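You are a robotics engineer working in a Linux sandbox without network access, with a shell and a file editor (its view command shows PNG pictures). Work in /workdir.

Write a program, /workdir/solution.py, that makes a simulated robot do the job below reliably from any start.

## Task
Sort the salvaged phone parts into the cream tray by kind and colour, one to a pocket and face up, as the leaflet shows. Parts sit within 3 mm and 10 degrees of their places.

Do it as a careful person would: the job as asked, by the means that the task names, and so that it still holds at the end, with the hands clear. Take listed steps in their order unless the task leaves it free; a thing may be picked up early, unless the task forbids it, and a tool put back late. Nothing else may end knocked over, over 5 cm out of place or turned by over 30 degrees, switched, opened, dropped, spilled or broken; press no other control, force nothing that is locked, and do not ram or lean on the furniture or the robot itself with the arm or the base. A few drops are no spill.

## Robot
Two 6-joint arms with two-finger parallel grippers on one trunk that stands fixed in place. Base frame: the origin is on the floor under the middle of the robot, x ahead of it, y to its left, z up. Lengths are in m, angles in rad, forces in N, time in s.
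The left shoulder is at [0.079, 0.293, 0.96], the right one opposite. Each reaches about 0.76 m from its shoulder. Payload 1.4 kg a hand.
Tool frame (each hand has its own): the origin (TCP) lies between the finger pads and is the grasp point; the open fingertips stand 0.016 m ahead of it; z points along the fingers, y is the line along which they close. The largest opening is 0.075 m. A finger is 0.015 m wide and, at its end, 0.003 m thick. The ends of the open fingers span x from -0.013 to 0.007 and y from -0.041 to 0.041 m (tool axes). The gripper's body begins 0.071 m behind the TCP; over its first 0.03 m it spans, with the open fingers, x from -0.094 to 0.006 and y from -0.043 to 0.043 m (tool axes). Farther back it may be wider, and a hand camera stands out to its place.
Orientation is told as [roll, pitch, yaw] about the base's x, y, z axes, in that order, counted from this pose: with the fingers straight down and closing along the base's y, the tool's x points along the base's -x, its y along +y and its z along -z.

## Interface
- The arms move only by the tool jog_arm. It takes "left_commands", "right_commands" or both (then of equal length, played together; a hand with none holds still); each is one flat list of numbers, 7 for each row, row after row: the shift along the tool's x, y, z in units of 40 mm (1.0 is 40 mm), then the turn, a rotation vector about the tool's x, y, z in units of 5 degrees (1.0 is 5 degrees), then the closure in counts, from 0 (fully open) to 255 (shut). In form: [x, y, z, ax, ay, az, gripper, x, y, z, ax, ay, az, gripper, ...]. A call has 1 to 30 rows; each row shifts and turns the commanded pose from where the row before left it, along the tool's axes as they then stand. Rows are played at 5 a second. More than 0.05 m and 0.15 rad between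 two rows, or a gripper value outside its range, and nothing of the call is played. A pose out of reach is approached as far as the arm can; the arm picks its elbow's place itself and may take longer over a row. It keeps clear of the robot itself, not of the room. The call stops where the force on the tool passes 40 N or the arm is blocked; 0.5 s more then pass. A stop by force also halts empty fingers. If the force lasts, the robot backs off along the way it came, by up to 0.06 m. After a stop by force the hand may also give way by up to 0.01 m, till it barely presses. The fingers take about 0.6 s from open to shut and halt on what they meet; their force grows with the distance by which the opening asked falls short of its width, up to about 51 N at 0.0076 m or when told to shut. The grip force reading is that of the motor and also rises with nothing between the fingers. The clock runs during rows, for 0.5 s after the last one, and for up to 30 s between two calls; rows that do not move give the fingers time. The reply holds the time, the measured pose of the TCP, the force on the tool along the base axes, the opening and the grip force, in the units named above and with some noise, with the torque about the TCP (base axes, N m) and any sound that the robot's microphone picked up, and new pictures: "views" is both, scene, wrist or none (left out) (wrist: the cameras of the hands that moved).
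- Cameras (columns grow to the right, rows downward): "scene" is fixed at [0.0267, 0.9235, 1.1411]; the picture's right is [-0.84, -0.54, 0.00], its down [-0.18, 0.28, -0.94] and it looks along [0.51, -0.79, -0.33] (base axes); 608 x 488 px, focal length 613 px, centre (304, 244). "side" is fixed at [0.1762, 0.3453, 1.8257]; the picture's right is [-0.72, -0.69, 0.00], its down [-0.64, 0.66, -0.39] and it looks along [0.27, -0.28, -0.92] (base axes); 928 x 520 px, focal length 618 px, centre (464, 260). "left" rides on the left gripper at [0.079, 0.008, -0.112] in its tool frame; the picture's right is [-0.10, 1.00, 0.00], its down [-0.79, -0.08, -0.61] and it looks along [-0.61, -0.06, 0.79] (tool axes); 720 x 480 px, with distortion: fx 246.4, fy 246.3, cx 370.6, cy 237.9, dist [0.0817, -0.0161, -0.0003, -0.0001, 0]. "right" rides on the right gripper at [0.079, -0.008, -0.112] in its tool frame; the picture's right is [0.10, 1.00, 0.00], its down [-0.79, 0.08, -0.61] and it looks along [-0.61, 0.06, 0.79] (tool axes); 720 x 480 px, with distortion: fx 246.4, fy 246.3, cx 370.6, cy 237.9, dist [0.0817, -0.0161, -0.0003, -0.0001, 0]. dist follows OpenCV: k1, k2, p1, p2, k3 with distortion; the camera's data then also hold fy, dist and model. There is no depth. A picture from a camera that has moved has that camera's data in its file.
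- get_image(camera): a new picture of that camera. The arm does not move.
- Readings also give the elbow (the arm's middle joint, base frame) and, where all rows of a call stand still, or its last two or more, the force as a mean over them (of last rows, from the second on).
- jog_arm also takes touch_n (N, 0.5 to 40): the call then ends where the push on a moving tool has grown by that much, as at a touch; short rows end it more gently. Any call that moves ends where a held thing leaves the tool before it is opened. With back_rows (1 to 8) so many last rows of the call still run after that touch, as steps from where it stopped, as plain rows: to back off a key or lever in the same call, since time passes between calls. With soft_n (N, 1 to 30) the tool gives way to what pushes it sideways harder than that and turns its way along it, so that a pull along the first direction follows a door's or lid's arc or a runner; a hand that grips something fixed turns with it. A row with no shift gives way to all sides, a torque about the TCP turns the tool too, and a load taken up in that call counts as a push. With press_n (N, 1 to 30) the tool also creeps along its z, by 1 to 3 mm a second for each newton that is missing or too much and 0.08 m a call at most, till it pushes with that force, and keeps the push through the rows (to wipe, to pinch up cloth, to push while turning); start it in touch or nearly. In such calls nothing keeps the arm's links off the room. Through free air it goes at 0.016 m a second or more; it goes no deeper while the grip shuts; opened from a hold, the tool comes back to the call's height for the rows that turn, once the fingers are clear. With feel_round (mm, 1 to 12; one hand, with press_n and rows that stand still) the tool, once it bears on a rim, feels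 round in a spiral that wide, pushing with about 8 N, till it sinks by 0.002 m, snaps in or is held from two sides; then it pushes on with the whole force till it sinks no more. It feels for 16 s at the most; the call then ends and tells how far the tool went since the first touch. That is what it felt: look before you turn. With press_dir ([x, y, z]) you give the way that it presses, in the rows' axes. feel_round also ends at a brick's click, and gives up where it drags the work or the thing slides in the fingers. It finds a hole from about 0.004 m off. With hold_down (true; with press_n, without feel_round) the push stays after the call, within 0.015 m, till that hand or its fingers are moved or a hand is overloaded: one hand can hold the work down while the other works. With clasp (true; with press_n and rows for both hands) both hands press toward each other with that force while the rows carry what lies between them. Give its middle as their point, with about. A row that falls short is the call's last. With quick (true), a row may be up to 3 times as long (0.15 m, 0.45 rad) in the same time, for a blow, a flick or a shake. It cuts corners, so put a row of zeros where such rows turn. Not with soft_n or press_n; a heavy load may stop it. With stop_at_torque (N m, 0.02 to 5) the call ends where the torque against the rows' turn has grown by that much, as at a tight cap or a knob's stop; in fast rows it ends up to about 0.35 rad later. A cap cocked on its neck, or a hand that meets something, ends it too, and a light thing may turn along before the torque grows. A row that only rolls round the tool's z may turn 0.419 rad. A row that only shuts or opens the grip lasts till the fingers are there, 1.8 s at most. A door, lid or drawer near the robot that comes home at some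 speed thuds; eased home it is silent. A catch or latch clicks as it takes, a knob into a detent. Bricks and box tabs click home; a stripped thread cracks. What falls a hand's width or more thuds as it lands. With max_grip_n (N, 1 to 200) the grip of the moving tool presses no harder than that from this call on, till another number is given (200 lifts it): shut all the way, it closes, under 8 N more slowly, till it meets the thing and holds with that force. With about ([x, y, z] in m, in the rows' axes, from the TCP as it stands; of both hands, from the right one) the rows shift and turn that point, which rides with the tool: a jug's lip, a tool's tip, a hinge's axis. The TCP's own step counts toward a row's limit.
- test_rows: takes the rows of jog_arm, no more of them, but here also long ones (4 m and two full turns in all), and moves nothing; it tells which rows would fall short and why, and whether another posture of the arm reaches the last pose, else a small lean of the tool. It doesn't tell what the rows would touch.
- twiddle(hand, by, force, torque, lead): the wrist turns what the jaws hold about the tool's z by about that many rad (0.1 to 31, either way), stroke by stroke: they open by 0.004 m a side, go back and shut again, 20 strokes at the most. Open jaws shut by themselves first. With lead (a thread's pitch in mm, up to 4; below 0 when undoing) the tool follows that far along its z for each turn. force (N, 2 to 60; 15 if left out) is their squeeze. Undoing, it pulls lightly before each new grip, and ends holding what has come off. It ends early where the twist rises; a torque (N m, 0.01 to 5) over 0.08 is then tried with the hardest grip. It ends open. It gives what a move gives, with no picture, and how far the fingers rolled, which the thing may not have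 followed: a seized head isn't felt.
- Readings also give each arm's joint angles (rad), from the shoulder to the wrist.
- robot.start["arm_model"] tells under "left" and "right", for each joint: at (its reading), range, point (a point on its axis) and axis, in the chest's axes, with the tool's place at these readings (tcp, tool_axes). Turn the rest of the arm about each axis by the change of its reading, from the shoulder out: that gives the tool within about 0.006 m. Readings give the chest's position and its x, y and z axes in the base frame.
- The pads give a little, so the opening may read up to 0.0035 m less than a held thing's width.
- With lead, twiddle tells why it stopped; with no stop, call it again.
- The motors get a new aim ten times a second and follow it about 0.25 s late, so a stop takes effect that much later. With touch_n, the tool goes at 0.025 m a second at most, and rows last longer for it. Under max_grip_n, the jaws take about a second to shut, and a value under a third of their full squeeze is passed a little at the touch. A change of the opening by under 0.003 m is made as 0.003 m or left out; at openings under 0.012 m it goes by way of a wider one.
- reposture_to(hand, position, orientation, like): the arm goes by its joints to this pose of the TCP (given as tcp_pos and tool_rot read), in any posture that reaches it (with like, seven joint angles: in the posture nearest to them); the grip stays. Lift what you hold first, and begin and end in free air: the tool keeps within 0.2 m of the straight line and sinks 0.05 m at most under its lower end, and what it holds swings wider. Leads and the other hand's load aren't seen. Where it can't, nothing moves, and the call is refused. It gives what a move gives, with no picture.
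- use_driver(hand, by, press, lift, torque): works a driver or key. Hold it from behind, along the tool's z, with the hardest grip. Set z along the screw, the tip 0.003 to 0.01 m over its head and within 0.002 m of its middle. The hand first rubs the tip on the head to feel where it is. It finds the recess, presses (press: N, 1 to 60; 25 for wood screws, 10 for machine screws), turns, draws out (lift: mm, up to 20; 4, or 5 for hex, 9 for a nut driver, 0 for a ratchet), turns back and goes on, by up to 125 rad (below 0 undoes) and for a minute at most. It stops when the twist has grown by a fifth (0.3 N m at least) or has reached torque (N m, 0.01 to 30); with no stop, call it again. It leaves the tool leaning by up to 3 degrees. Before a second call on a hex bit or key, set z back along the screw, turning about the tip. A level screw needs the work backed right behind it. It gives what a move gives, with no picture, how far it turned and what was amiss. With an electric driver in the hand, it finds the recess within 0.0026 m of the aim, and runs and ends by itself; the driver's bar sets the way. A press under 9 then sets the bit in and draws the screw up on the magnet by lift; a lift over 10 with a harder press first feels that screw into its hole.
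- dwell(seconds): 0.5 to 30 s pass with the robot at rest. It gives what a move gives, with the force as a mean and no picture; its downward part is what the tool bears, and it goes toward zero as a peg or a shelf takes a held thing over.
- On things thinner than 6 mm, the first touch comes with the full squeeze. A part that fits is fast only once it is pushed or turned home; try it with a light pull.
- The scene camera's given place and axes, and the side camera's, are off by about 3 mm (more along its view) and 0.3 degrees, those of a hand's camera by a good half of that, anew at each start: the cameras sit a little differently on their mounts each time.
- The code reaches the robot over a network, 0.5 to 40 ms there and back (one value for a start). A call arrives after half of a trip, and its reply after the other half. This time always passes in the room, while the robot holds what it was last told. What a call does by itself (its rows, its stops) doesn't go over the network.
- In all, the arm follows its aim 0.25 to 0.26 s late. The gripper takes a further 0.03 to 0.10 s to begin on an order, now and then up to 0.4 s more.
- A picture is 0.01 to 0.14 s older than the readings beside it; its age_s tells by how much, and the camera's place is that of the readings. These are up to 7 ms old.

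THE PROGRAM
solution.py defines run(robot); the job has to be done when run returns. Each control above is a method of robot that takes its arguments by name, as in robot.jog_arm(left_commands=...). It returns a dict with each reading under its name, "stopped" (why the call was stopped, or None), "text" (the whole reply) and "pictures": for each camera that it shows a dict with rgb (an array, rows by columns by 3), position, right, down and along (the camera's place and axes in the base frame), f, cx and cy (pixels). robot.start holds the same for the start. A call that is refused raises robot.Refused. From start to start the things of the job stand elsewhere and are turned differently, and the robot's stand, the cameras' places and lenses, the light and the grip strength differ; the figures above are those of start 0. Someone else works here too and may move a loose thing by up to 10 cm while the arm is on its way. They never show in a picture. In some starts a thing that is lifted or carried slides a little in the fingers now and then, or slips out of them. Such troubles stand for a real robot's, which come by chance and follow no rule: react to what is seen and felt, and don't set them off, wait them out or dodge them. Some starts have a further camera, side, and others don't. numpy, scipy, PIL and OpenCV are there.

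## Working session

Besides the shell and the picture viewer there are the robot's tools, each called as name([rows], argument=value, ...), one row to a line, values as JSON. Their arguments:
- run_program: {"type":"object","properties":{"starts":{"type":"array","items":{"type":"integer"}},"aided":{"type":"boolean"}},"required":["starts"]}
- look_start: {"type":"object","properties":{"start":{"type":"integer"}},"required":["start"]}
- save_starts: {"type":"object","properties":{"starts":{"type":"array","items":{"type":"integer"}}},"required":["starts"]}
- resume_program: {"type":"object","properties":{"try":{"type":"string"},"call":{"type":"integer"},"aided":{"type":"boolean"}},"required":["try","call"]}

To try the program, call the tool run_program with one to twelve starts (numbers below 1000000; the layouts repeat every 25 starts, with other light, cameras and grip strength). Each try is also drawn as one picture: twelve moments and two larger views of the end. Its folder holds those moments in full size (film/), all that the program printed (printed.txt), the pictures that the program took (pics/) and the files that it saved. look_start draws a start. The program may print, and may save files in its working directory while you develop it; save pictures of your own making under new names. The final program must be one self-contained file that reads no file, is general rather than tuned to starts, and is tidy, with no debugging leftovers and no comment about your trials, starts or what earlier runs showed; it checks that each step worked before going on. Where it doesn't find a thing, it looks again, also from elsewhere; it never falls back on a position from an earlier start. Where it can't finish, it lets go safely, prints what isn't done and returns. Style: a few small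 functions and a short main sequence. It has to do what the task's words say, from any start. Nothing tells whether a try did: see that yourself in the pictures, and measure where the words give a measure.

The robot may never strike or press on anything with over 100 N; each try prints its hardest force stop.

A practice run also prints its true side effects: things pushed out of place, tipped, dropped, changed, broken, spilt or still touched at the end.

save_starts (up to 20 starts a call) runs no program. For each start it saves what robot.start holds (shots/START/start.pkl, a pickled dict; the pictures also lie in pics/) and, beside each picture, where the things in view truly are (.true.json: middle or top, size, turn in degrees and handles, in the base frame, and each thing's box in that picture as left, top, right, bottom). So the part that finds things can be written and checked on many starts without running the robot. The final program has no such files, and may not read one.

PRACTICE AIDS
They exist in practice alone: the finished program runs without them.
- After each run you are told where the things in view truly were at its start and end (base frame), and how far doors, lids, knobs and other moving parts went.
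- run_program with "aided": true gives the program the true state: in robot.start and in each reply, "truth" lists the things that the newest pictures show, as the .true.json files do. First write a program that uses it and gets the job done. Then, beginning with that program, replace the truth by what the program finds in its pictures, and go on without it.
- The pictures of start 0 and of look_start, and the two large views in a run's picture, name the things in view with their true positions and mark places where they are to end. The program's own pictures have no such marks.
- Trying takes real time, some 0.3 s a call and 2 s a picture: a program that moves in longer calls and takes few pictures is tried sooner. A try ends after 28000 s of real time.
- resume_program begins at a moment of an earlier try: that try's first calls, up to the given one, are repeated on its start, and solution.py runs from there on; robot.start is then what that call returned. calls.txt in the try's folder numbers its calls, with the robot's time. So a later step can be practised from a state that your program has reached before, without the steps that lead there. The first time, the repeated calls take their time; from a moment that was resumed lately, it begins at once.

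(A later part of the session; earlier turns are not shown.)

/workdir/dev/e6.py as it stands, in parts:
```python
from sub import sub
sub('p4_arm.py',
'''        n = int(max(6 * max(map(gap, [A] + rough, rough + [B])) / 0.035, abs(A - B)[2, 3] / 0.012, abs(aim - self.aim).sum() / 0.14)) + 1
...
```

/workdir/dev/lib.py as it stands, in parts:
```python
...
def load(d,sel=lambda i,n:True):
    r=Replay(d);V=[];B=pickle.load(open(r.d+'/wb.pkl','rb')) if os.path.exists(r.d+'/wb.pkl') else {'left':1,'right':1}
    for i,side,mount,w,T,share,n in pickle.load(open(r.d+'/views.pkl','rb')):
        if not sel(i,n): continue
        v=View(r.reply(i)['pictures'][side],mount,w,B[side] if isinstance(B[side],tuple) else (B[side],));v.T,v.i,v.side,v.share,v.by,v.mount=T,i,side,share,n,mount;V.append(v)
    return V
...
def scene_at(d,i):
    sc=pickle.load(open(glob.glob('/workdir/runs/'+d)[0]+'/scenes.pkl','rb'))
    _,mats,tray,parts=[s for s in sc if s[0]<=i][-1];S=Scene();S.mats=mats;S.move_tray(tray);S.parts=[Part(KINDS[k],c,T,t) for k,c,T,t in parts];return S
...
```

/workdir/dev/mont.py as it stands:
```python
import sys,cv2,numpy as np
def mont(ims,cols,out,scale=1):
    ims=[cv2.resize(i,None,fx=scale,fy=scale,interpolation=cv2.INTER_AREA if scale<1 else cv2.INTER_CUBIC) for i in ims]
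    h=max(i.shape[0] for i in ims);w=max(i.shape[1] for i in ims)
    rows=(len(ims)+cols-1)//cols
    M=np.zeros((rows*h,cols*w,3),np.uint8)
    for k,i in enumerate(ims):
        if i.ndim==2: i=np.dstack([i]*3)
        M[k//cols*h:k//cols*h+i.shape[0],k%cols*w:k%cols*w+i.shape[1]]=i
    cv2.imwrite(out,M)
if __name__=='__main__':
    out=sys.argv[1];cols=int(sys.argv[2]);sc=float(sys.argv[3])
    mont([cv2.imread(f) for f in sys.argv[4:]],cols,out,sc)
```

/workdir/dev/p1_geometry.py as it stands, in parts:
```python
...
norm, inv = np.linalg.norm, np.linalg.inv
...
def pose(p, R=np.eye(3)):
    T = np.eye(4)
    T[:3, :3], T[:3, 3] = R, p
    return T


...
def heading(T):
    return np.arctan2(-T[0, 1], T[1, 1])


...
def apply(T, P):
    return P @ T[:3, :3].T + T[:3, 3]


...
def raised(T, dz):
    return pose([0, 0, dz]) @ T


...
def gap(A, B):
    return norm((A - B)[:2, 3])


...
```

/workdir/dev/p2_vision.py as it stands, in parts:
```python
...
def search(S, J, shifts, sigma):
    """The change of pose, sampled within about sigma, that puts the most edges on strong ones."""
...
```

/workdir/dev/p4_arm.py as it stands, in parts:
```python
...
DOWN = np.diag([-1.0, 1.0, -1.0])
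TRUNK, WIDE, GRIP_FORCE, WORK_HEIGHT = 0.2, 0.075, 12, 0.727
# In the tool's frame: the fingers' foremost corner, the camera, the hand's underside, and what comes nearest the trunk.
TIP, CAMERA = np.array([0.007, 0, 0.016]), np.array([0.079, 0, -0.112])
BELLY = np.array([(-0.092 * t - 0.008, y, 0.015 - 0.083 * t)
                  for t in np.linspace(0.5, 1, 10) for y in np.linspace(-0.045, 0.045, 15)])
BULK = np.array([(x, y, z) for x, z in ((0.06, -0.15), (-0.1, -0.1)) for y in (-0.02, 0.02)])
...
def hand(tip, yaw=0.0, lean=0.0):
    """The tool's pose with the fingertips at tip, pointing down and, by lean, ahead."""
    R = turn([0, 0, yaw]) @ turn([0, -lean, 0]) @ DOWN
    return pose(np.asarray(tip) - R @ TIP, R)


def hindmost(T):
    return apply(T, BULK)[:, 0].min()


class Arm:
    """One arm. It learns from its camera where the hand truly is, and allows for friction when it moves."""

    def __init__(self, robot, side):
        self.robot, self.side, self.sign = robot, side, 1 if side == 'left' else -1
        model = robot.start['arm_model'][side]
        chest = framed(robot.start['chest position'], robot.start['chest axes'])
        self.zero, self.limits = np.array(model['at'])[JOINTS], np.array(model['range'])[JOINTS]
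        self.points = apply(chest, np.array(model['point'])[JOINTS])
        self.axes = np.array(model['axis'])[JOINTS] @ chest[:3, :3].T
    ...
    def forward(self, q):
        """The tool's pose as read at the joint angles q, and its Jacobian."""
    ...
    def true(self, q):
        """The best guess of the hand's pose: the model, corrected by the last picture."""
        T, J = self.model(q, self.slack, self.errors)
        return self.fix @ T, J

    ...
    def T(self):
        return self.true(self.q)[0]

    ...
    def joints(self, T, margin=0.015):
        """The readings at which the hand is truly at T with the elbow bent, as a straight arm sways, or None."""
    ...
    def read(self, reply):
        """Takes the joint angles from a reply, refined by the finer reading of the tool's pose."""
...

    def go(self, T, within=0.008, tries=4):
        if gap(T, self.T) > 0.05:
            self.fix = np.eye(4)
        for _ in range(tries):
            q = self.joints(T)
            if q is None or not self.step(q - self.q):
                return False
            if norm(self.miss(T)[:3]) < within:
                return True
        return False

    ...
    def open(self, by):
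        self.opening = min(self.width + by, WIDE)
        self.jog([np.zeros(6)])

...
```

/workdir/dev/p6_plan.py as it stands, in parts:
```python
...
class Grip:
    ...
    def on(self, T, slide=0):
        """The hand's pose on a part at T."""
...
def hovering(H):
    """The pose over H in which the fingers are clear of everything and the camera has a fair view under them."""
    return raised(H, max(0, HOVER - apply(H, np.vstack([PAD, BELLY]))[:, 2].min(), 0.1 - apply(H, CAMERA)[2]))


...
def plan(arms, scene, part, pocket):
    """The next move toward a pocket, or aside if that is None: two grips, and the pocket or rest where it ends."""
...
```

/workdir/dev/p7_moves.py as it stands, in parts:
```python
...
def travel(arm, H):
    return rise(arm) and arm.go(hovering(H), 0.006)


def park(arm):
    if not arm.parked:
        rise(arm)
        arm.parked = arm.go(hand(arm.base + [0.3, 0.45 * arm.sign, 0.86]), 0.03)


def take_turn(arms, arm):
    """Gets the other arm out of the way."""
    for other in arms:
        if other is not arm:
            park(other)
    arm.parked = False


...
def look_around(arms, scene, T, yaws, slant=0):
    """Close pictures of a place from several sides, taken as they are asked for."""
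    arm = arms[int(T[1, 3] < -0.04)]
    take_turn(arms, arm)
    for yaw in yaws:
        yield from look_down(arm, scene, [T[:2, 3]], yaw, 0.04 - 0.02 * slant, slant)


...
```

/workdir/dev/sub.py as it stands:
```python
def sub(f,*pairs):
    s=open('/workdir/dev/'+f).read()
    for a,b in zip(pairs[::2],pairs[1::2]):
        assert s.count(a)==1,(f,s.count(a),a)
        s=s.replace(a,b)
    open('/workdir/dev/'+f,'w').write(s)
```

View /workdir/dev/m1.png

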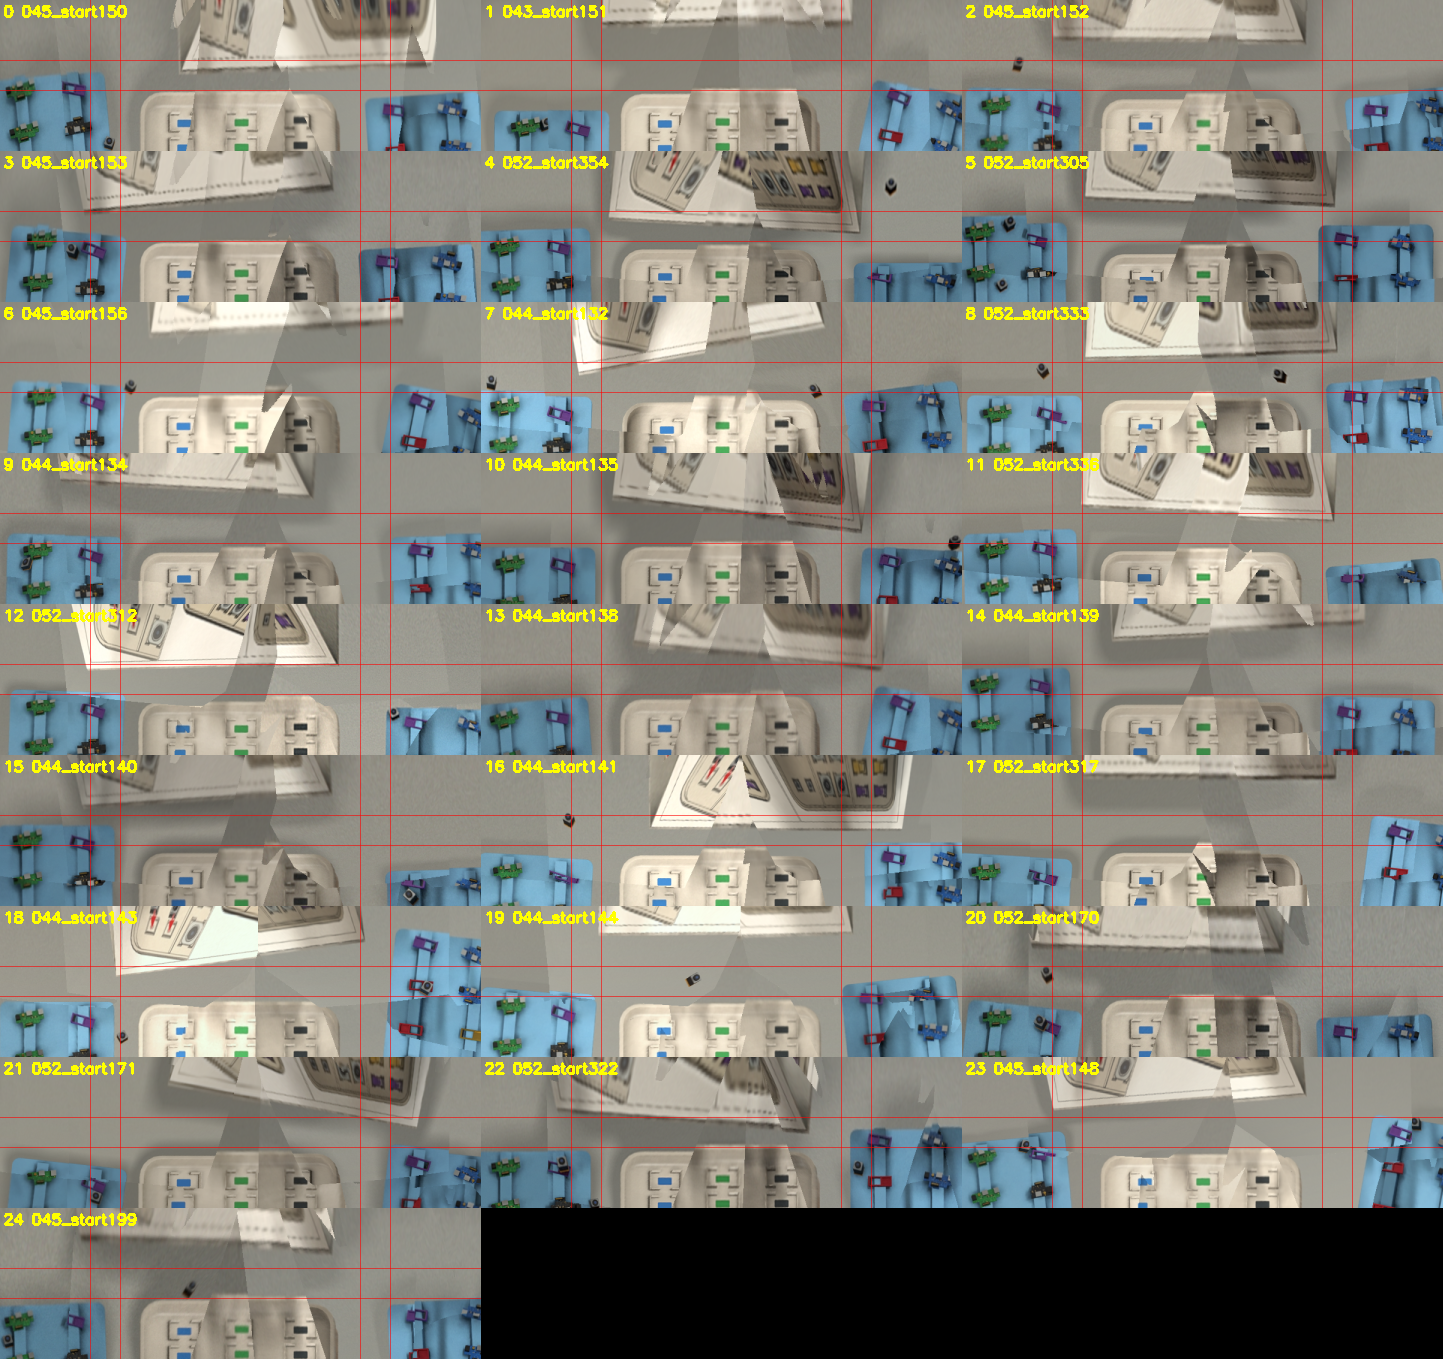

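```bash
cd /workdir/dev; cat replay.py; cat > leaf.py <<'E'
import numpy as np
# measured foot of the leaflet per layout, in the tray's frame: y left, y right, x left, x right
LEAF={0:(.099,-.319,.178,.187),1:(.199,-.218,.257,.263),2:(.247,-.171,.233,.232),3:(.261,-.154,.198,.237),4:(.186,-.231,.19,.165),5:(.196,-.221,.222,.21),
6:(.149,-.271,.247,.265),7:(.237,-.171,.178,.258),8:(.194,-.224,.208,.22),9:(.301,-.116,.255,.23),10:(.181,-.233,.227,.172),11:(.2,-.219,.215,.188),12:(.256,-.164,.192,.202),
13:(.147,-.269,.235,.193),14:(.149,-.269,.24,.273),15:(.264,-.151,.215,.237),16:(.116,-.302,.182,.178),17:(.196,-.222,.258,.262),18:(.207,-.206,.185,.242),19:(.204,-.217,.253,.258),
20:(.284,-.133,.232,.225),21:(.117,-.294,.253,.185),22:(.281,-.144,.217,.175),23:(.249,-.171,.213,.238),24:(.267,-.156,.245,.228)}
g=np.linspace(0,1,5)
HAND=np.array([(x,y,z) for z in(-.071,-.101) for x in -.094+.1*g for y in -.043+.086*g]+[(.007,y,.016) for y in(-.02,.02)]+[(-.05,y,-.035) for y in(-.03,.03)]
  +[(.079+a,b,-.112) for a in(-.02,.02) for b in(-.02,.02)]+[(x,y,z) for z in(-.15,-.2,-.25) for x in(-.075,.01) for y in(-.035,.035)]+[(-.12,y,z) for z in(-.2,-.25) for y in(-.035,.035)])
def clearance(k,T):
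    yl,yr,xl,xr=LEAF[k];a,b=np.array([xl,yl,-.007]),np.array([xr,yr,-.007]);e=(a-b)/np.linalg.norm(a-b);f=np.cross(e,[0,0,1])
    P=HAND@T[:3,:3].T+T[:3,3]-(a+b)/2;u,v,z=P@f,P@e,P[:,2]
    D=np.c_[-(u*.883-z*.47),abs(v)-.21,z-.265]
    return np.where((D>0).any(1),np.linalg.norm(np.maximum(D,0),axis=1),D.max(1)).min()
E
cat > s19.py <<'E'
from lib import *
from leaf import *
import re
for d in sorted(glob.glob('../runs/'+sys.argv[1])):
    if not os.path.exists(d+'/log.pkl') or d[8:].startswith('051'): continue
    start,log=pickle.load(open(d+'/log.pkl','rb'));k=int(d.split('start')[1])%25
    N=open(d+'/notes.txt').read();m=re.search(r"base \[\('left', array\(\[(.*?)\]",N)
    if not m: continue
    base=np.array(m[1].split(','),float)/1e3;base[0]=round(base[0]+.48,2)//.05*0+(-.48 if base[0]>-.505 else -.53);base[1]=np.round((base[1]+.01)/.05)*.05-.01;base[2]=-.727
    class R: pass
    r=R();r.start=start;arms={s:Arm(r,s) for s in('left','right')};hits=[]
    for i,(name,kw,o) in enumerate(log):
        if name!='jog_arm': continue
        s='left' if 'left_commands' in kw else 'right';a=arms[s];q0=a.q;a.read(o)
        n=2+int(abs(a.q-q0).sum()/.05);Ts=[pose(base)@a.forward(q)[0] for q in np.linspace(q0,a.q,n)]
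        Ts=[raised(T,z-T[2,3]) for T,z in zip(Ts,np.linspace(Ts[0][2,3],Ts[-1][2,3],n))]
        c=[clearance(k,T) for T in Ts];j=int(np.argmin(c))
        hits.append((round(c[j]*1e3),i,s[0],'end' if c[j]>min(c[0],c[-1])-.002 else 'MID',(Ts[0][:2,3]*1e3).round(),(Ts[-1][:2,3]*1e3).round()))
    hits.sort(key=lambda h:h[0]);e=[h for h in hits if h[3]=='end'][:1];m=[h for h in hits if h[3]=='MID'][:2]
    print(k,d[8:],*[' '.join(map(str,h))+' |' for h in e+m])
E
timeout 570 python s19.py '0[45][2-5]*' | sort -n | sed 's/  */ /g'
```

```text
import pickle,glob,cv2,numpy as np
class Replay:
    class Refused(Exception): pass
    def __init__(s,d):
        s.d=d=glob.glob(f'/workdir/runs/{d}')[-1] if not d.startswith('/') else d
        s.start,s.log=pickle.load(open(d+'/log.pkl','rb'));s.i=0;s.files={};n=0
        F=sorted(glob.glob(d+'/pics/*.png'),key=lambda f:int(f.split('/')[-1].split('_')[0]));F=[f for f in F if '/000_' not in f]
        for i,(name,k,o) in enumerate(s.log):
            for c in o['pictures']: s.files[i,c]=F[n] if n<len(F) else None;n+=1
    def reply(s,i):
        name,k,o=s.log[i];return {**o,'pictures':{c:{**p,'rgb':np.ascontiguousarray(cv2.imread(s.files[i,c])[...,::-1])} for c,p in o['pictures'].items()}}
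    def __getattr__(s,name):
        def call(**k):
            if s.i>=len(s.log) or s.log[s.i][0]!=name: raise RuntimeError(f'replay diverged at {s.i}')
            s.i+=1;return s.reply(s.i-1)
        return call
def views(d,M):
    r=Replay(d);A={h:M.Arm(r,h) for h in('left','right')};V=[]
    for i,(name,k,o) in enumerate(r.log):
        if name=='get_image': r.i=i;V.append(A[k['camera']].look());V[-1].i=i
        elif name=='jog_arm':
            for h in A:
                if h+'_commands' in k: A[h].read(o)
    return r,A,V
0 042_start125 72 57 r end [ 101. -350.] [ 105. -350.] | 63 179 l MID [85. 5.] [129. 366.] | 74 228 l MID [ 76. 264.] [ 83. -95.] |
0 045_start150 72 57 r end [ 102. -349.] [ 104. -349.] | 64 186 l MID [83. 7.] [127. 365.] | 74 235 l MID [ 75. 265.] [ 82. -96.] |
1 042_start151 126 483 r end [ 126. -296.] [ 126. -296.] | 172 204 l MID [77. -3.] [ 20. 328.] | 174 167 l MID [41. 96.] [ 82. 327.] |
1 043_start151 125 471 r end [ 128. -297.] [ 130. -298.] | 137 477 r MID [ 132. -298.] [-76. -73.] | 172 100 r MID [ 104. -384.] [-155. -18.] |
2 042_start127 63 668 l end [181. 309.] [182. 309.] | 74 671 l MID [184. 309.] [-146. -9.] | 119 780 r MID [ 40. -67.] [ 142. -235.] |
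2 043_start127 61 695 l end [181. 308.] [183. 309.] | 69 268 l MID [158. 379.] [140. 59.] | 73 697 l MID [184. 308.] [-158. -12.] |
2 045_start152 59 583 l end [186. 308.] [188. 308.] | 72 588 l MID [187. 308.] [-157. -13.] | 118 681 r MID [ 40. -69.] [ 145. -238.] |
3 042_start128 61 401 l end [120. 241.] [122. 242.] | 77 551 l MID [122. 275.] [-118. -30.] | 78 136 l MID [136. 333.] [-71. -6.] |
3 045_start153 64 412 l end [116. 242.] [116. 242.] | 79 137 l MID [132. 330.] [-78. -10.] | 80 130 l MID [ 46. 101.] [129. 325.] |
4 042_start129 22 583 r end [ 229. -289.] [ 230. -286.] | -5 590 r MID [ 227. -288.] [-157. -10.] | 60 162 l MID [83. 0.] [129. 363.] |
4 043_start129 21 685 r end [ 229. -281.] [ 225. -284.] | -6 697 r MID [ 231. -287.] [-158. -8.] | 61 170 l MID [84. 0.] [127. 363.] |
4 045_start154 19 670 r end [ 233. -280.] [ 235. -282.] | -11 676 r MID [ 234. -284.] [-156. -7.] | 61 163 l MID [82. 0.] [129. 363.] |
4 052_start354 20 607 r end [ 230. -285.] [ 230. -285.] | -5 611 r MID [ 227. -286.] [-159. -7.] | 60 164 l MID [82. -0.] [130. 365.] |
5 042_start130 59 380 r end [ 140. -245.] [ 143. -245.] | 75 160 l MID [83. -2.] [146. 364.] | 99 211 l MID [ 85. 273.] [ 77. -103.] |
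5 045_start155 59 389 r end [ 141. -244.] [ 141. -244.] | 73 167 l MID [84. -4.] [147. 363.] | 92 630 l MID [163. 317.] [-91. 13.] |
5 052_start305 58 445 r end [ 138. -244.] [ 143. -245.] | 70 176 l MID [85. -5.] [152. 365.] | 96 225 l MID [ 88. 273.] [ 81. -103.] |
6 042_start131 83 669 l end [153. 177.] [157. 176.] | 122 170 l MID [ 83. -13.] [131. 337.] | 150 219 l MID [ 59. 244.] [ 75. -118.] |
6 045_start156 89 600 l end [151. 180.] [153. 180.] | 149 185 l MID [ 78. -12.] [ 67. 343.] | 151 237 l MID [ 59. 245.] [ 74. -116.] |
7 044_start132 57 9 l end [42. 36.] [143. 201.] | 47 610 l MID [162. 376.] [-120. 7.] | 68 399 l MID [111. 265.] [-153. 2.] |
8 044_start133 39 599 r end [ 167. -130.] [ 167. -130.] | 59 563 l MID [180. 267.] [-81. -2.] | 113 59 r MID [ 131. -350.] [-134. -7.] |
8 052_start333 40 620 r end [ 168. -131.] [ 167. -132.] | 59 588 l MID [179. 266.] [-82. -3.] | 111 58 r MID [ 132. -351.] [-134. -9.] |
9 044_start134 114 403 l end [116. 245.] [122. 247.] | 130 221 l MID [ 57. 249.] [ 77. -108.] | 136 232 l MID [ 77. -108.] [ 35. 261.] |
10 044_start135 63 462 r end [ 104. -286.] [ 107. -286.] | 68 801 r MID [ 145. -388.] [-118. -28.] | 99 60 r MID [ 95. -374.] [-154. -19.] |
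11 044_start136 71 35 r end [ 33. -90.] [ 144. -261.] | 82 184 l MID [87. -7.] [131. 352.] | 103 232 l MID [ 65. 258.] [ 80. -103.] |
11 052_start161 64 419 r end [ 41. -67.] [ 147. -238.] | 60 526 l MID [152. 342.] [-204. -294.] | 83 184 l MID [84. -5.] [127. 354.] |
11 052_start336 60 752 r end [ 39. -64.] [ 147. -234.] | 82 177 l MID [83. -4.] [127. 354.] | 102 501 l MID [132. 258.] [-157. -17.] |
12 044_start137 62 669 l end [-7. 60.] [147. 220.] | 105 35 r MID [ -6. -94.] [ 147. -260.] | 122 155 l MID [ -4. 100.] [ 68. 337.] |
12 052_start312 61 704 l end [-7. 59.] [148. 217.] | 104 35 r MID [ -7. -94.] [ 145. -262.] | 118 155 l MID [-2. 99.] [ 73. 334.] |
13 044_start138 59 436 r end [ 120. -298.] [ 119. -299.] | 106 97 r MID [ 98. -388.] [-161. -11.] | 115 164 l MID [84. -8.] [ 96. 364.] |
14 043_start114 114 9 l end [41. 31.] [148. 200.] | 126 503 l MID [154. 269.] [-157. -9.] | 139 178 l MID [157. 362.] [-156. -12.] |
14 044_start139 114 183 l end [41. 54.] [146. 218.] | 93 248 l MID [84. -0.] [155. 363.] | 127 541 l MID [156. 271.] [-158. -7.] |
15 044_start140 64 408 l end [141. 261.] [140. 262.] | 66 167 l MID [85. 1.] [146. 352.] | 78 182 l MID [145. 352.] [-81. -19.] |
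16 044_start141 51 436 r end [ 121. -282.] [ 123. -282.] | 61 632 l MID [186. 250.] [-154. -19.] | 69 130 r MID [ 118. -378.] [-163. 7.] |
17 045_start142 124 9 l end [38. 33.] [148. 204.] | 105 100 r MID [ 136. -415.] [ 37. 112.] | 125 547 r MID [ 155. -326.] [-80. -60.] |
17 052_start317 123 406 r end [ 155. -324.] [ 156. -323.] | 104 91 r MID [ 136. -417.] [ 38. 110.] | 123 409 r MID [ 157. -325.] [-80. -56.] |
18 044_start143 54 617 l end [-7. 62.] [143. 224.] | 106 97 r MID [ 146. -393.] [-17. 109.] | 106 433 r MID [ 166. -303.] [-135. -117.] |
19 042_start119 116 623 l end [115. 48.] [116. 47.] | 183 480 l MID [ 60. 263.] [-205. 18.] | 183 829 r MID [ 85. -337.] [-222. 142.] |
19 043_start119 112 586 l end [116. 47.] [118. 47.] | 181 148 l MID [-6. 98.] [ 75. 357.] | 182 426 l MID [ 61. 264.] [-211. -19.] |
19 044_start144 104 119 l end [-5. 58.] [158. 227.] | 182 513 l MID [ 61. 263.] [-211. -20.] | 184 214 l MID [-6. 97.] [ 73. 358.] |
20 042_start120 44 647 l end [176. 255.] [179. 255.] | 133 125 l MID [45. 96.] [ 98. 345.] | 139 174 l MID [76. -4.] [ 40. 351.] |
20 045_start145 45 634 l end [173. 256.] [177. 256.] | 131 126 l MID [47. 97.] [102. 345.] | 136 163 l MID [79. -5.] [ 43. 350.] |
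20 052_start170 32 682 l end [191. 253.] [191. 253.] | 133 127 l MID [44. 95.] [101. 343.] | 136 168 l MID [80. -4.] [ 43. 354.] |
21 042_start121 66 35 r end [ 39. -80.] [ 153. -256.] | 93 96 r MID [ 98. -383.] [-163. 6.] | 120 678 r MID [ 43. -406.] [-31. 60.] |
21 045_start146 64 35 r end [ 38. -78.] [ 154. -254.] | 91 100 r MID [ 99. -382.] [-165. 8.] | 105 693 r MID [ 38. -415.] [-77. 110.] |
21 052_start171 65 35 r end [ 43. -78.] [ 153. -255.] | 97 99 r MID [ 99. -383.] [-163. 12.] | 120 692 r MID [ 42. -405.] [-30. 57.] |
22 042_start122 83 250 r end [ 80. -105.] [ 82. -104.] | 83 428 r MID [ 146. -267.] [-78. -71.] | 97 709 r MID [ 106. -232.] [-152. -18.] |
22 045_start147 80 240 r end [ 84. -106.] [ 85. -106.] | 81 404 r MID [ 149. -267.] [-76. -72.] | 98 729 r MID [ 107. -233.] [-152. -17.] |
22 052_start172 79 242 r end [ 86. -104.] [ 87. -104.] | 81 438 r MID [ 148. -268.] [-76. -72.] | 97 431 r MID [ -45. -129.] [ 141. -264.] |
22 052_start322 85 344 r end [ 79. -104.] [ 80. -105.] | 85 572 r MID [ 145. -270.] [-79. -75.] | 98 886 r MID [ 106. -233.] [-153. -18.] |
23 042_start123 89 9 l end [-6. 27.] [148. 204.] | 109 627 l MID [ 99. 298.] [-48. 102.] | 125 204 l MID [31. -6.] [ 74. 372.] |
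23 043_start123 90 9 l end [-5. 27.] [146. 204.] | 110 651 l MID [ 96. 301.] [-46. 104.] | 123 176 l MID [32. -6.] [ 75. 374.] |
23 045_start148 91 9 l end [-6. 25.] [145. 204.] | 111 633 l MID [ 98. 302.] [-52. 101.] | 125 197 l MID [32. -5.] [ 69. 375.] |
24 045_start199 61 675 l end [157. 94.] [159. 92.] | 140 132 l MID [ 45. 102.] [103. 372.] | 140 170 l MID [80. 5.] [ 38. 366.] |
```

```bash
cd /workdir/dev; python - <<'E'
from sub import sub
sub('p4_arm.py',
'''def hindmost(T):
    return apply(T, BULK)[:, 0].min()
''',
'''def hindmost(T):
    return apply(T, BULK)[:, 0].min()


def foremost(T):
    """How far ahead the foot of the leaflet, which leans back, would have to stand to touch the hand."""
    return (apply(T, np.vstack([TIP, BELLY])) @ [1, 0, -0.53]).max()


def withdrawn(T):
    """T, drawn back and a little outward, to where the hand can swing across in front of the leaflet."""
    return pose((foremost(T) - LEAFLET + 0.06) * np.array([-1, 0.2 * np.sign(T[1, 3]), 0])) @ T
''',
'''TRUNK, WIDE, GRIP_FORCE, WORK_HEIGHT = 0.2, 0.075, 12, 0.727
''',
'''TRUNK, WIDE, GRIP_FORCE, WORK_HEIGHT = 0.2, 0.075, 12, 0.727
LEAFLET = 0.16  # the least distance of its foot from the middle of the tray
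''',
'''    def go(self, T, within=0.008, tries=4):
        if gap(T, self.T) > 0.05:
            self.fix = np.eye(4)
''',
'''    def go(self, T, within=0.008, tries=4):
        """Moves to T. A long move goes round the leaflet if it begins or ends far ahead."""
        if gap(T, self.T) > 0.05:
            self.fix = np.eye(4)
            for end in (self.T, T):
                q = self.joints(withdrawn(end)) if foremost(end) > LEAFLET - 0.025 else None
                if q is not None and not self.step(q - self.q):
                    return False
''')
E
cat > s20.py <<'E'
from lib import *
from leaf import *
import re,json
def setup(d):
    start,log=pickle.load(open(d+'/log.pkl','rb'))
    m=re.search(r"base \[\('left', array\(\[(.*?)\]",open(d+'/notes.txt').read())
    base=np.array(m[1].split(','),float)/1e3;base[0]=(-.48 if base[0]>-.505 else -.53);base[1]=np.round((base[1]+.01)/.05)*.05-.01;base[2]=-.727
    class R: pass
    r=R();r.start=start;arms=[Arm(r,s) for s in('left','right')]
    for a in arms: a.errors[13:]=base
    return arms
PATH=[]
def step(a,change):
    q0,a.q=a.q,a.q+change
    n=2+int(abs(change).sum()/.04);Ts=[a.true(q)[0] for q in np.linspace(q0,a.q,n)]
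    PATH.extend(raised(T,z-T[2,3]) for T,z in zip(Ts,np.linspace(Ts[0][2,3],Ts[-1][2,3],n)));return True
Arm.step=step
def least(k):
    c=min([clearance(k,T) for T in PATH],default=9);PATH.clear();return round(c*1e3)
def observe(a,s): return a.T
for k,d,p,yaw in((4,'052_start354',(.235,-.282),130),(20,'052_start170',(.187,.257),0),(8,'052_start333',(.173,-.13),0),(16,'044_start141',(.188,.253),0),(2,'045_start152',(.19,.307),0),(7,'044_start132',(.165,.378),0)):
    d='../runs/'+d;arms=setup(d);S=scene_at(d[8:],60)
    part=min(S.parts,key=lambda x:norm(x.T[:2,3]-p));print(k,part,part.T[:3,3]*1e3,np.degrees(heading(part.T)))
    for a in arms: a.parked=False;park(a)
    PATH.clear()
    for y in(0,.7,-.7):
        V=list(look_around(arms,S,part.T,(y,)));print('  look',y,[(round(np.degrees(np.arccos(-T[2,2]))),round(clearance(k,T)*1e3),round(foremost(T)*1e3)) for T in V],'path',least(k))
    pocket=S.pockets[-1];S.parts=[part];first,last,goal=plan(arms,S,part,pocket);a=first.arm;take_turn(arms,a);print('  park',least(k))
    a.q=a.joints(hovering(hand([-.05,.1,0],0,.1)));H=first.on(part.T)
    print('  grip',a.side,np.degrees(first.lean),np.degrees(heading(H)),round(clearance(k,H)*1e3),round(foremost(H)*1e3),'in',travel(a,H),least(k),'out',travel(a,last.on(goal.T)),least(k))
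E
python s20.py
```

```text
4 module [ 235.7 -282.1   -7.1] 38.16754717016957Traceback (most recent call last):
  File "/workdir/dev/s20.py", line 27, in <module>
    V=list(look_around(arms,S,part.T,(y,)));print('  look',y,[(round(np.degrees(np.arccos(-T[2,2]))),round(clearance(k,T)*1e3),round(foremost(T)*1e3)) for T in V],'path',least(k))
  File "<string>", line 1364, in look_around
  File "<string>", line 1355, in look_down
  File "<string>", line 1302, in observe
  File "<string>", line 903, in look
AttributeError: 'R' object has no attribute 'get_image'
```

```bash
cd /workdir/dev; sed -i 's/^def observe(a,s): return a.T/import lib;lib.observe=lambda a,s:a.T/' s20.py; python s20.py
```

```text
4 module [ 235.7 -282.1   -7.1] 38.16754717016957
  look 0 [(50, 20, 197)] path 20
  look 0.7 [] path 9000
  look -0.7 [] path 9000
  park 9000Traceback (most recent call last):
  File "/workdir/dev/s20.py", line 30, in <module>
    print('  grip',a.side,np.degrees(first.lean),np.degrees(heading(H)),round(clearance(k,H)*1e3),round(foremost(H)*1e3),'in',travel(a,H),least(k),'out',travel(a,last.on(goal.T)),least(k))
                                                                                                                              ~~~~~~^^^^^
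  File "<string>", line 1283, in travel
  File "<string>", line 1275, in rise
  File "<string>", line 762, in T
  File "<string>", line 757, in true
  File "<string>", line 752, in model
TypeError: unsupported operand type(s) for +: 'NoneType' and 'float'
```

```bash
cd /workdir/dev; sed -i 's/a.q=a.joints(hovering(hand(\[-.05,.1,0\],0,.1)));/a.q=a.joints(hovering(hand([-.12,.1,0],0,.3)));/' s20.py; python s20.py; grep -n "PLAN module" ../runs/052_start354/notes.txt ../runs/045_start154/notes.txt ../runs/04[23]_start129/notes.txt | sed 's/  */ /g'
```

```text
4 module [ 235.7 -282.1   -7.1] 38.16754717016957
  look 0 [(50, 20, 197)] path 20
  look 0.7 [] path 9000
  look -0.7 [] path 9000
  park 9000
../runs/052_start354/notes.txt:385:542 PLAN module [-152.6 47. -7.1 4.1 -5.7 311.8] 0.77 ('left', 8, 3, 0, 0) to [-17.4 135.5 0. ] s 37.7
../runs/052_start354/notes.txt:401:562 PLAN module [ 31.5 311. -4.2 -11.9 -10.3 55.9] 0.68 ('left', 16, 0, 0, 0) to [-17.4 97.3 0. ] s 34.9
../runs/052_start354/notes.txt:419:582 PLAN module [-221.5 374.5 -7. -0.4 4.5 329.5] 0.84 ('left', 0, 1, 0, 0) to [-68.5 135.5 0. ] s 16.7
../runs/052_start354/notes.txt:435:601 PLAN module [ 235.7 -282.1 -7.1 1. 1.1 666.1] 0.52 ('right', 50, 0, 1, 0) to [-155. -10. 0.] s 45.8
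../runs/052_start354/notes.txt:453:662 PLAN module [-141.1 43. 1.4 231.3 124.3 1055.1] 0.61 ('left', 0, 3, 0, 0) to [-172.5 158.5 -393.8] s 28.7
../runs/045_start154/notes.txt:391:577 PLAN module [-152.4 47.1 -7.1 1.7 -5.5 308. ] 0.84 ('left', 8, 3, 0, 0) to [-17.4 135.5 0. ] s 12.3
../runs/045_start154/notes.txt:407:598 PLAN module [ 31.8 311.1 -4. -5. -10.6 60.3] 0.66 ('left', 16, 0, 0, 0) to [-17.4 97.3 0. ] s 6.1
../runs/045_start154/notes.txt:424:614 PLAN module [-221.4 374.8 -7. -0.8 8.2 328.7] 0.86 ('left', 0, 1, 0, 0) to [-68.5 135.5 0. ] s 9.4
../runs/045_start154/notes.txt:440:642 PLAN module [ 233.6 -281.8 -7.1 3. 6. 692.2] 0.62 ('right', 50, 0, 1, 0) to [-155. -10. 0.] s 22.1
../runs/045_start154/notes.txt:449:667 PLAN module [ 240.6 -281.9 -7. 0.4 -2.4 685.2] 0.51 ('right', 50, 0, 1, 0) to [-155. -10. 0.] s 17.6
../runs/045_start154/notes.txt:462:691 PLAN module [ -34. -79.6 -7.1 4.6 -1.8 1067.2] 0.86 ('right', 27, 0, 1, 0) to [-192.3 159. -289.6] s 7.5
../runs/042_start129/notes.txt:379:519 PLAN module [-152.5 47. -6.9 3. -5.8 299.1] 0.85 ('left', 8, 3, 0, 0) to [-17.4 135.5 0. ] s 5.4
../runs/042_start129/notes.txt:395:536 PLAN module [ 31.4 311. -3.8 -3.4 -6.4 57. ] 0.72 ('left', 16, 0, 0, 0) to [-17.4 97.3 0. ] s 4.9
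../runs/042_start129/notes.txt:412:556 PLAN module [-221.1 374.8 -6.8 -0.5 1.4 322.4] 0.94 ('left', 0, 1, 0, 0) to [-68.5 135.5 0. ] s 6.6
../runs/042_start129/notes.txt:428:576 PLAN module [ 233.4 -281.2 -7. 1.6 3.9 725.4] 0.56 ('right', 50, 0, 1, 0) to [-155. -10. 0.] s 9.9
../runs/042_start129/notes.txt:441:605 PLAN module [ -29.4 -145. -7. 0.2 0.6 1024.2] 0.84 ('right', 27, 0, 1, 0) to [-148.7 149.8 -379.8] s 6.4
../runs/043_start129/notes.txt:413:612 PLAN module [-152.5 47. -6.9 5.6 -5.3 300.4] 0.86 ('left', 8, 3, 0, 0) to [-17.4 135.5 0. ] s 6.3
../runs/043_start129/notes.txt:429:632 PLAN module [ 31.1 311. -3.8 -9. -3.3 1625.3] 0.76 ('left', 16, 3, 0, 0) to [-17.4 97.3 0. ] s 4.6
../runs/043_start129/notes.txt:445:651 PLAN module [-221.1 374.7 -6.8 -1.5 6. 323.6] 0.95 ('left', 0, 1, 0, 0) to [-68.5 135.5 0. ] s 2.3
../runs/043_start129/notes.txt:454:663 PLAN module [-221.7 374.8 -6.6 5.3 3.3 332.5] 0.79 ('left', 0, 3, 0, 0) to [-68.5 135.5 0. ] s 2.4
../runs/043_start129/notes.txt:470:682 PLAN module [ 234.7 -281.6 -7. 0.8 1.4 687.7] 0.58 ('right', 50, 0, 1, 0) to [-155. -10. 0.] s 5.8
../runs/043_start129/notes.txt:483:712 PLAN module [ -30.9 -186.1 -7.1 -1.5 2.5 21.1] 0.84 ('right', 27, 0, 1, 0) to [-141.7 144.7 -361.2] s 2.4Traceback (most recent call last):
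  File "/workdir/dev/s20.py", line 30, in <module>
    print('  grip',a.side,np.degrees(first.lean),np.degrees(heading(H)),round(clearance(k,H)*1e3),round(foremost(H)*1e3),'in',travel(a,H),least(k),'out',travel(a,last.on(goal.T)),least(k))
                                                                                                                              ~~~~~~^^^^^
  File "<string>", line 1283, in travel
  File "<string>", line 1275, in rise
  File "<string>", line 762, in T
  File "<string>", line 757, in true
  File "<string>", line 752, in model
TypeError: unsupported operand type(s) for +: 'NoneType' and 'float'
```

```bash
cd /workdir/dev; python - <<'E'
from sub import sub
sub('s20.py','a.q=a.joints(hovering(hand([-.12,.1,0],0,.3)));','a.q=a.joints(hovering(last.on(goal.T)));')
E
python s20.py
```

```text
4 module [ 235.7 -282.1   -7.1] 38.16754717016957
  look 0 [(50, 20, 197)] path 20
  look 0.7 [] path 9000
  look -0.7 [] path 9000
  park 9000
  grip right 50.0 38.16754717016957 24 239 in True 30 out True 30
20 module [180.5 257.5  -7. ] 33.43285353500729
  look 0 [(50, 82, 142)] path 82
  look 0.7 [] path 9000
  look -0.7 [(50, 71, 142)] path 71
  park 9000
  grip left 43.0 4.784963778466124 45 183 in True 73 out True 73
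8 module [ 172.3 -134.5   -7.1] 76.83766198701794
  look 0 [(43, 69, 143)] path 69
  look 0.7 [(43, 58, 145)] path 58
  look -0.7 [(50, 66, 134)] path 58
  park 9000
  grip right 36.0 -13.162338012982076 37 174 in True 57 out True 57
16 module [188.4 252.9  -6.9] 61.2021712827405
  look 0 [(43, 119, 159)] path 119
  look 0.7 [(50, 100, 150)] path 100
  look -0.7 [(50, 128, 150)] path 100
  park 9000
  grip left 36.0 -28.79782871725952 99 196 in True 111 out True 111
2 module [189.2 308.4  -7.1] -10.761006236716616
  look 0 [(43, 79, 160)] path 79
  look 0.7 [(50, 79, 151)] path 78
  look -0.7 [(50, 99, 151)] path 79
  park 9000
  grip left 36.0 -10.761006236716614 60 191 in True 76 out True 76
7 module [161.8 382.6  -6.7] 75.44538935147625
  look 0 [(43, 124, 132)] path 124
  look 0.7 [(50, 114, 123)] path 114
  look -0.7 [] path 9000
  park 9000
  grip left 36.0 -14.554610648523761 102 163 in True 81 out True 81
```

```bash
cd /workdir/dev; cat > s21.py <<'E'
import sys,glob,cv2,numpy as np
d=sys.argv[1];a,b,step=map(int,sys.argv[2:5])
F=[f for f in sorted(glob.glob(f'../runs/{d}/pics/*.png'),key=lambda f:int(f.split('/')[-1].split('_')[0])) if a<=int(f.split('/')[-1].split('_')[0])<=b]
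print(len(F));out=[]
for f in F[::step][:42]:
    im=cv2.resize(cv2.imread(f)[60:330,200:540],None,fx=.75,fy=.75,interpolation=cv2.INTER_AREA);cv2.putText(im,f.split('/')[-1][:-4],(3,14),0,.5,(0,0,255),2);out.append(im)
while len(out)%6: out.append(out[0]*0)
cv2.imwrite('m1.png',np.vstack([np.hstack(out[i:i+6]) for i in range(0,len(out),6)]))
E
python s21.py 053_start185 135 330 1
```

```text
43
```

View /workdir/dev/m1.png

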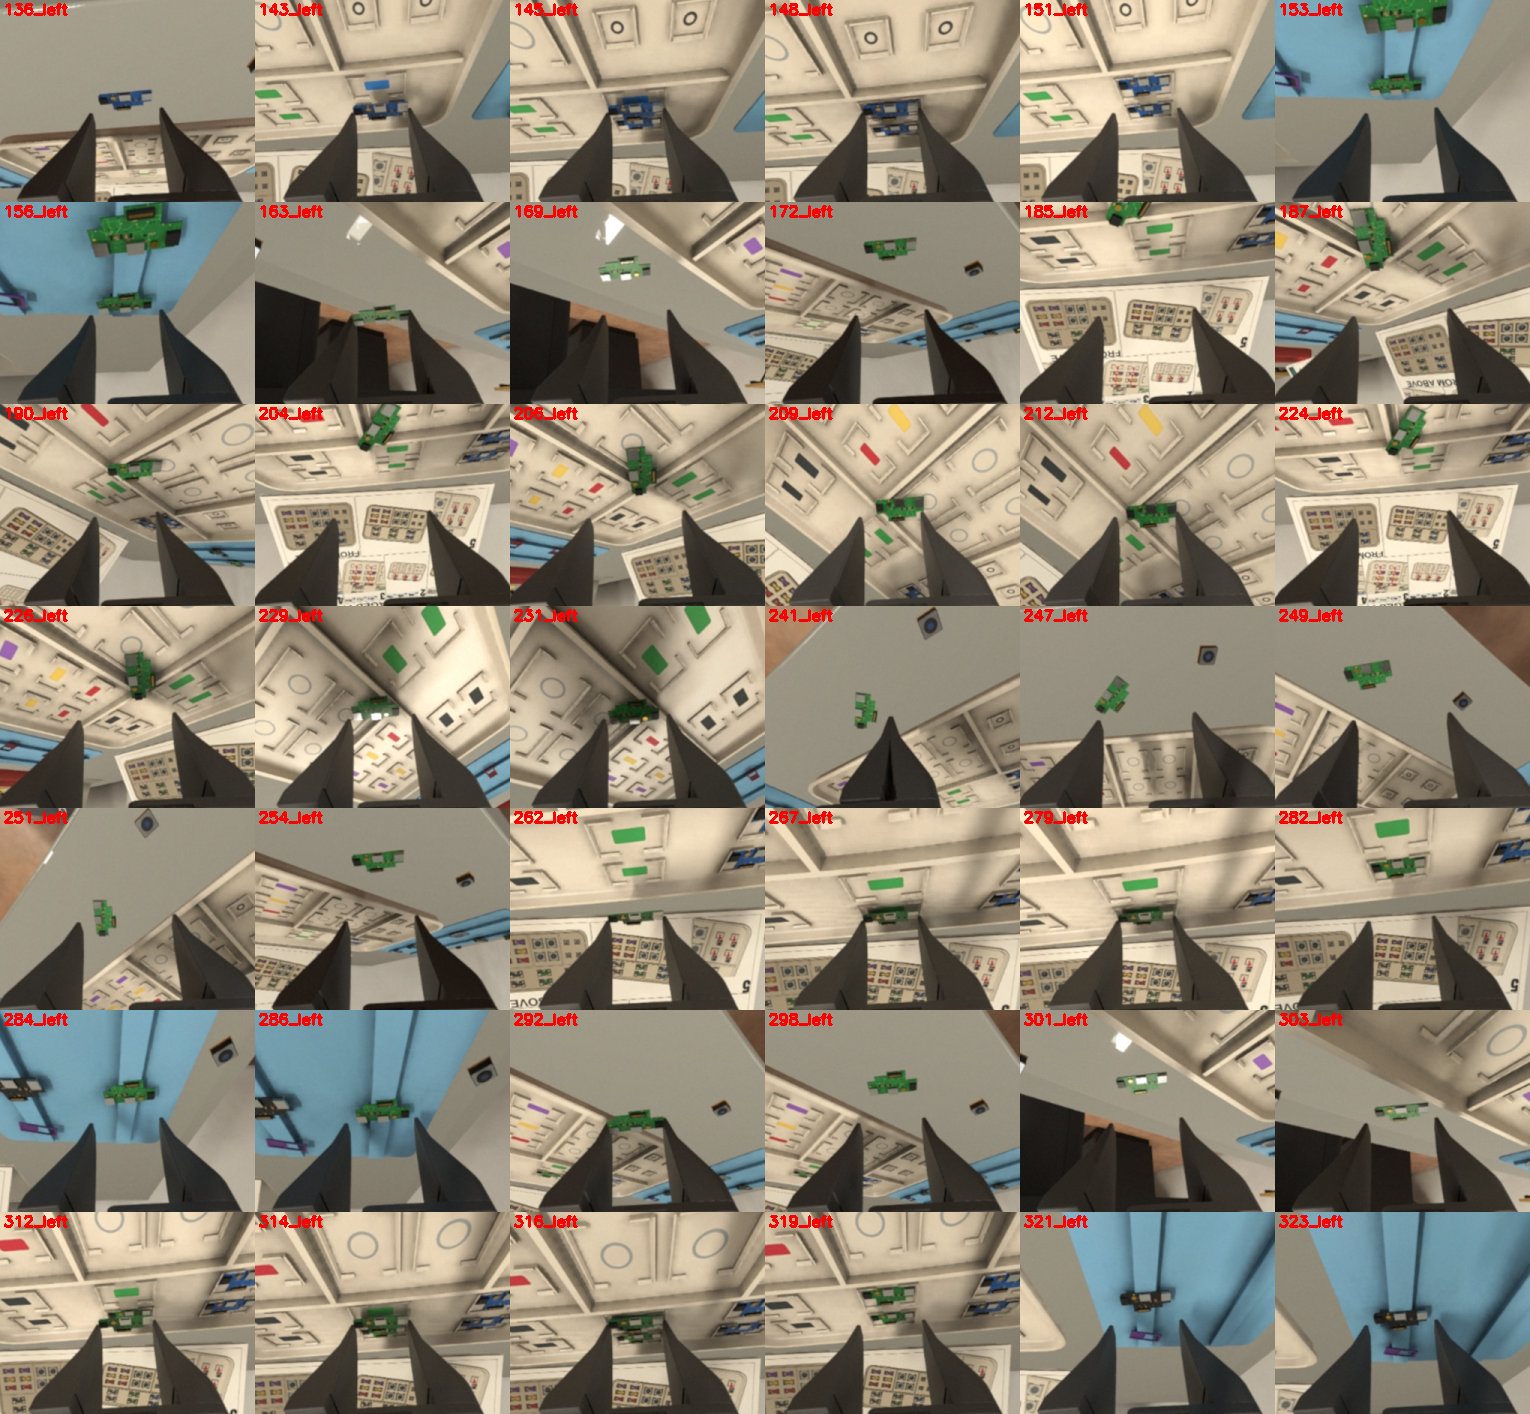

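```bash
cd /workdir/dev; cat p[0-9]_*.py > ../solution.py; python -m py_compile ../solution.py && awk 'length>120' ../solution.py | wc -l; mkdir -p bak/v21; cp p[0-9]_*.py bak/v21; cp ../solution.py bak/v21/solution_final.py; diff bak/v20/p4_arm.py p4_arm.py
```

```text
0
7a8
> LEAFLET = 0.16  # the least distance of its foot from the middle of the tray
32a34,43
> def foremost(T):
>     """How far ahead the foot of the leaflet, which leans back, would have to stand to touch the hand."""
>     return (apply(T, np.vstack([TIP, BELLY])) @ [1, 0, -0.53]).max()
> 
> 
> def withdrawn(T):
>     """T, drawn back and a little outward, to where the hand can swing across in front of the leaflet."""
>     return pose((foremost(T) - LEAFLET + 0.06) * np.array([-1, 0.2 * np.sign(T[1, 3]), 0])) @ T
> 
> 
167a179
>         """Moves to T. A long move goes round the leaflet if it begins or ends far ahead."""
169a182,185
>             for end in (self.T, T):
>                 q = self.joints(withdrawn(end)) if foremost(end) > LEAFLET - 0.025 else None
>                 if q is not None and not self.step(q - self.q):
>                     return False
```

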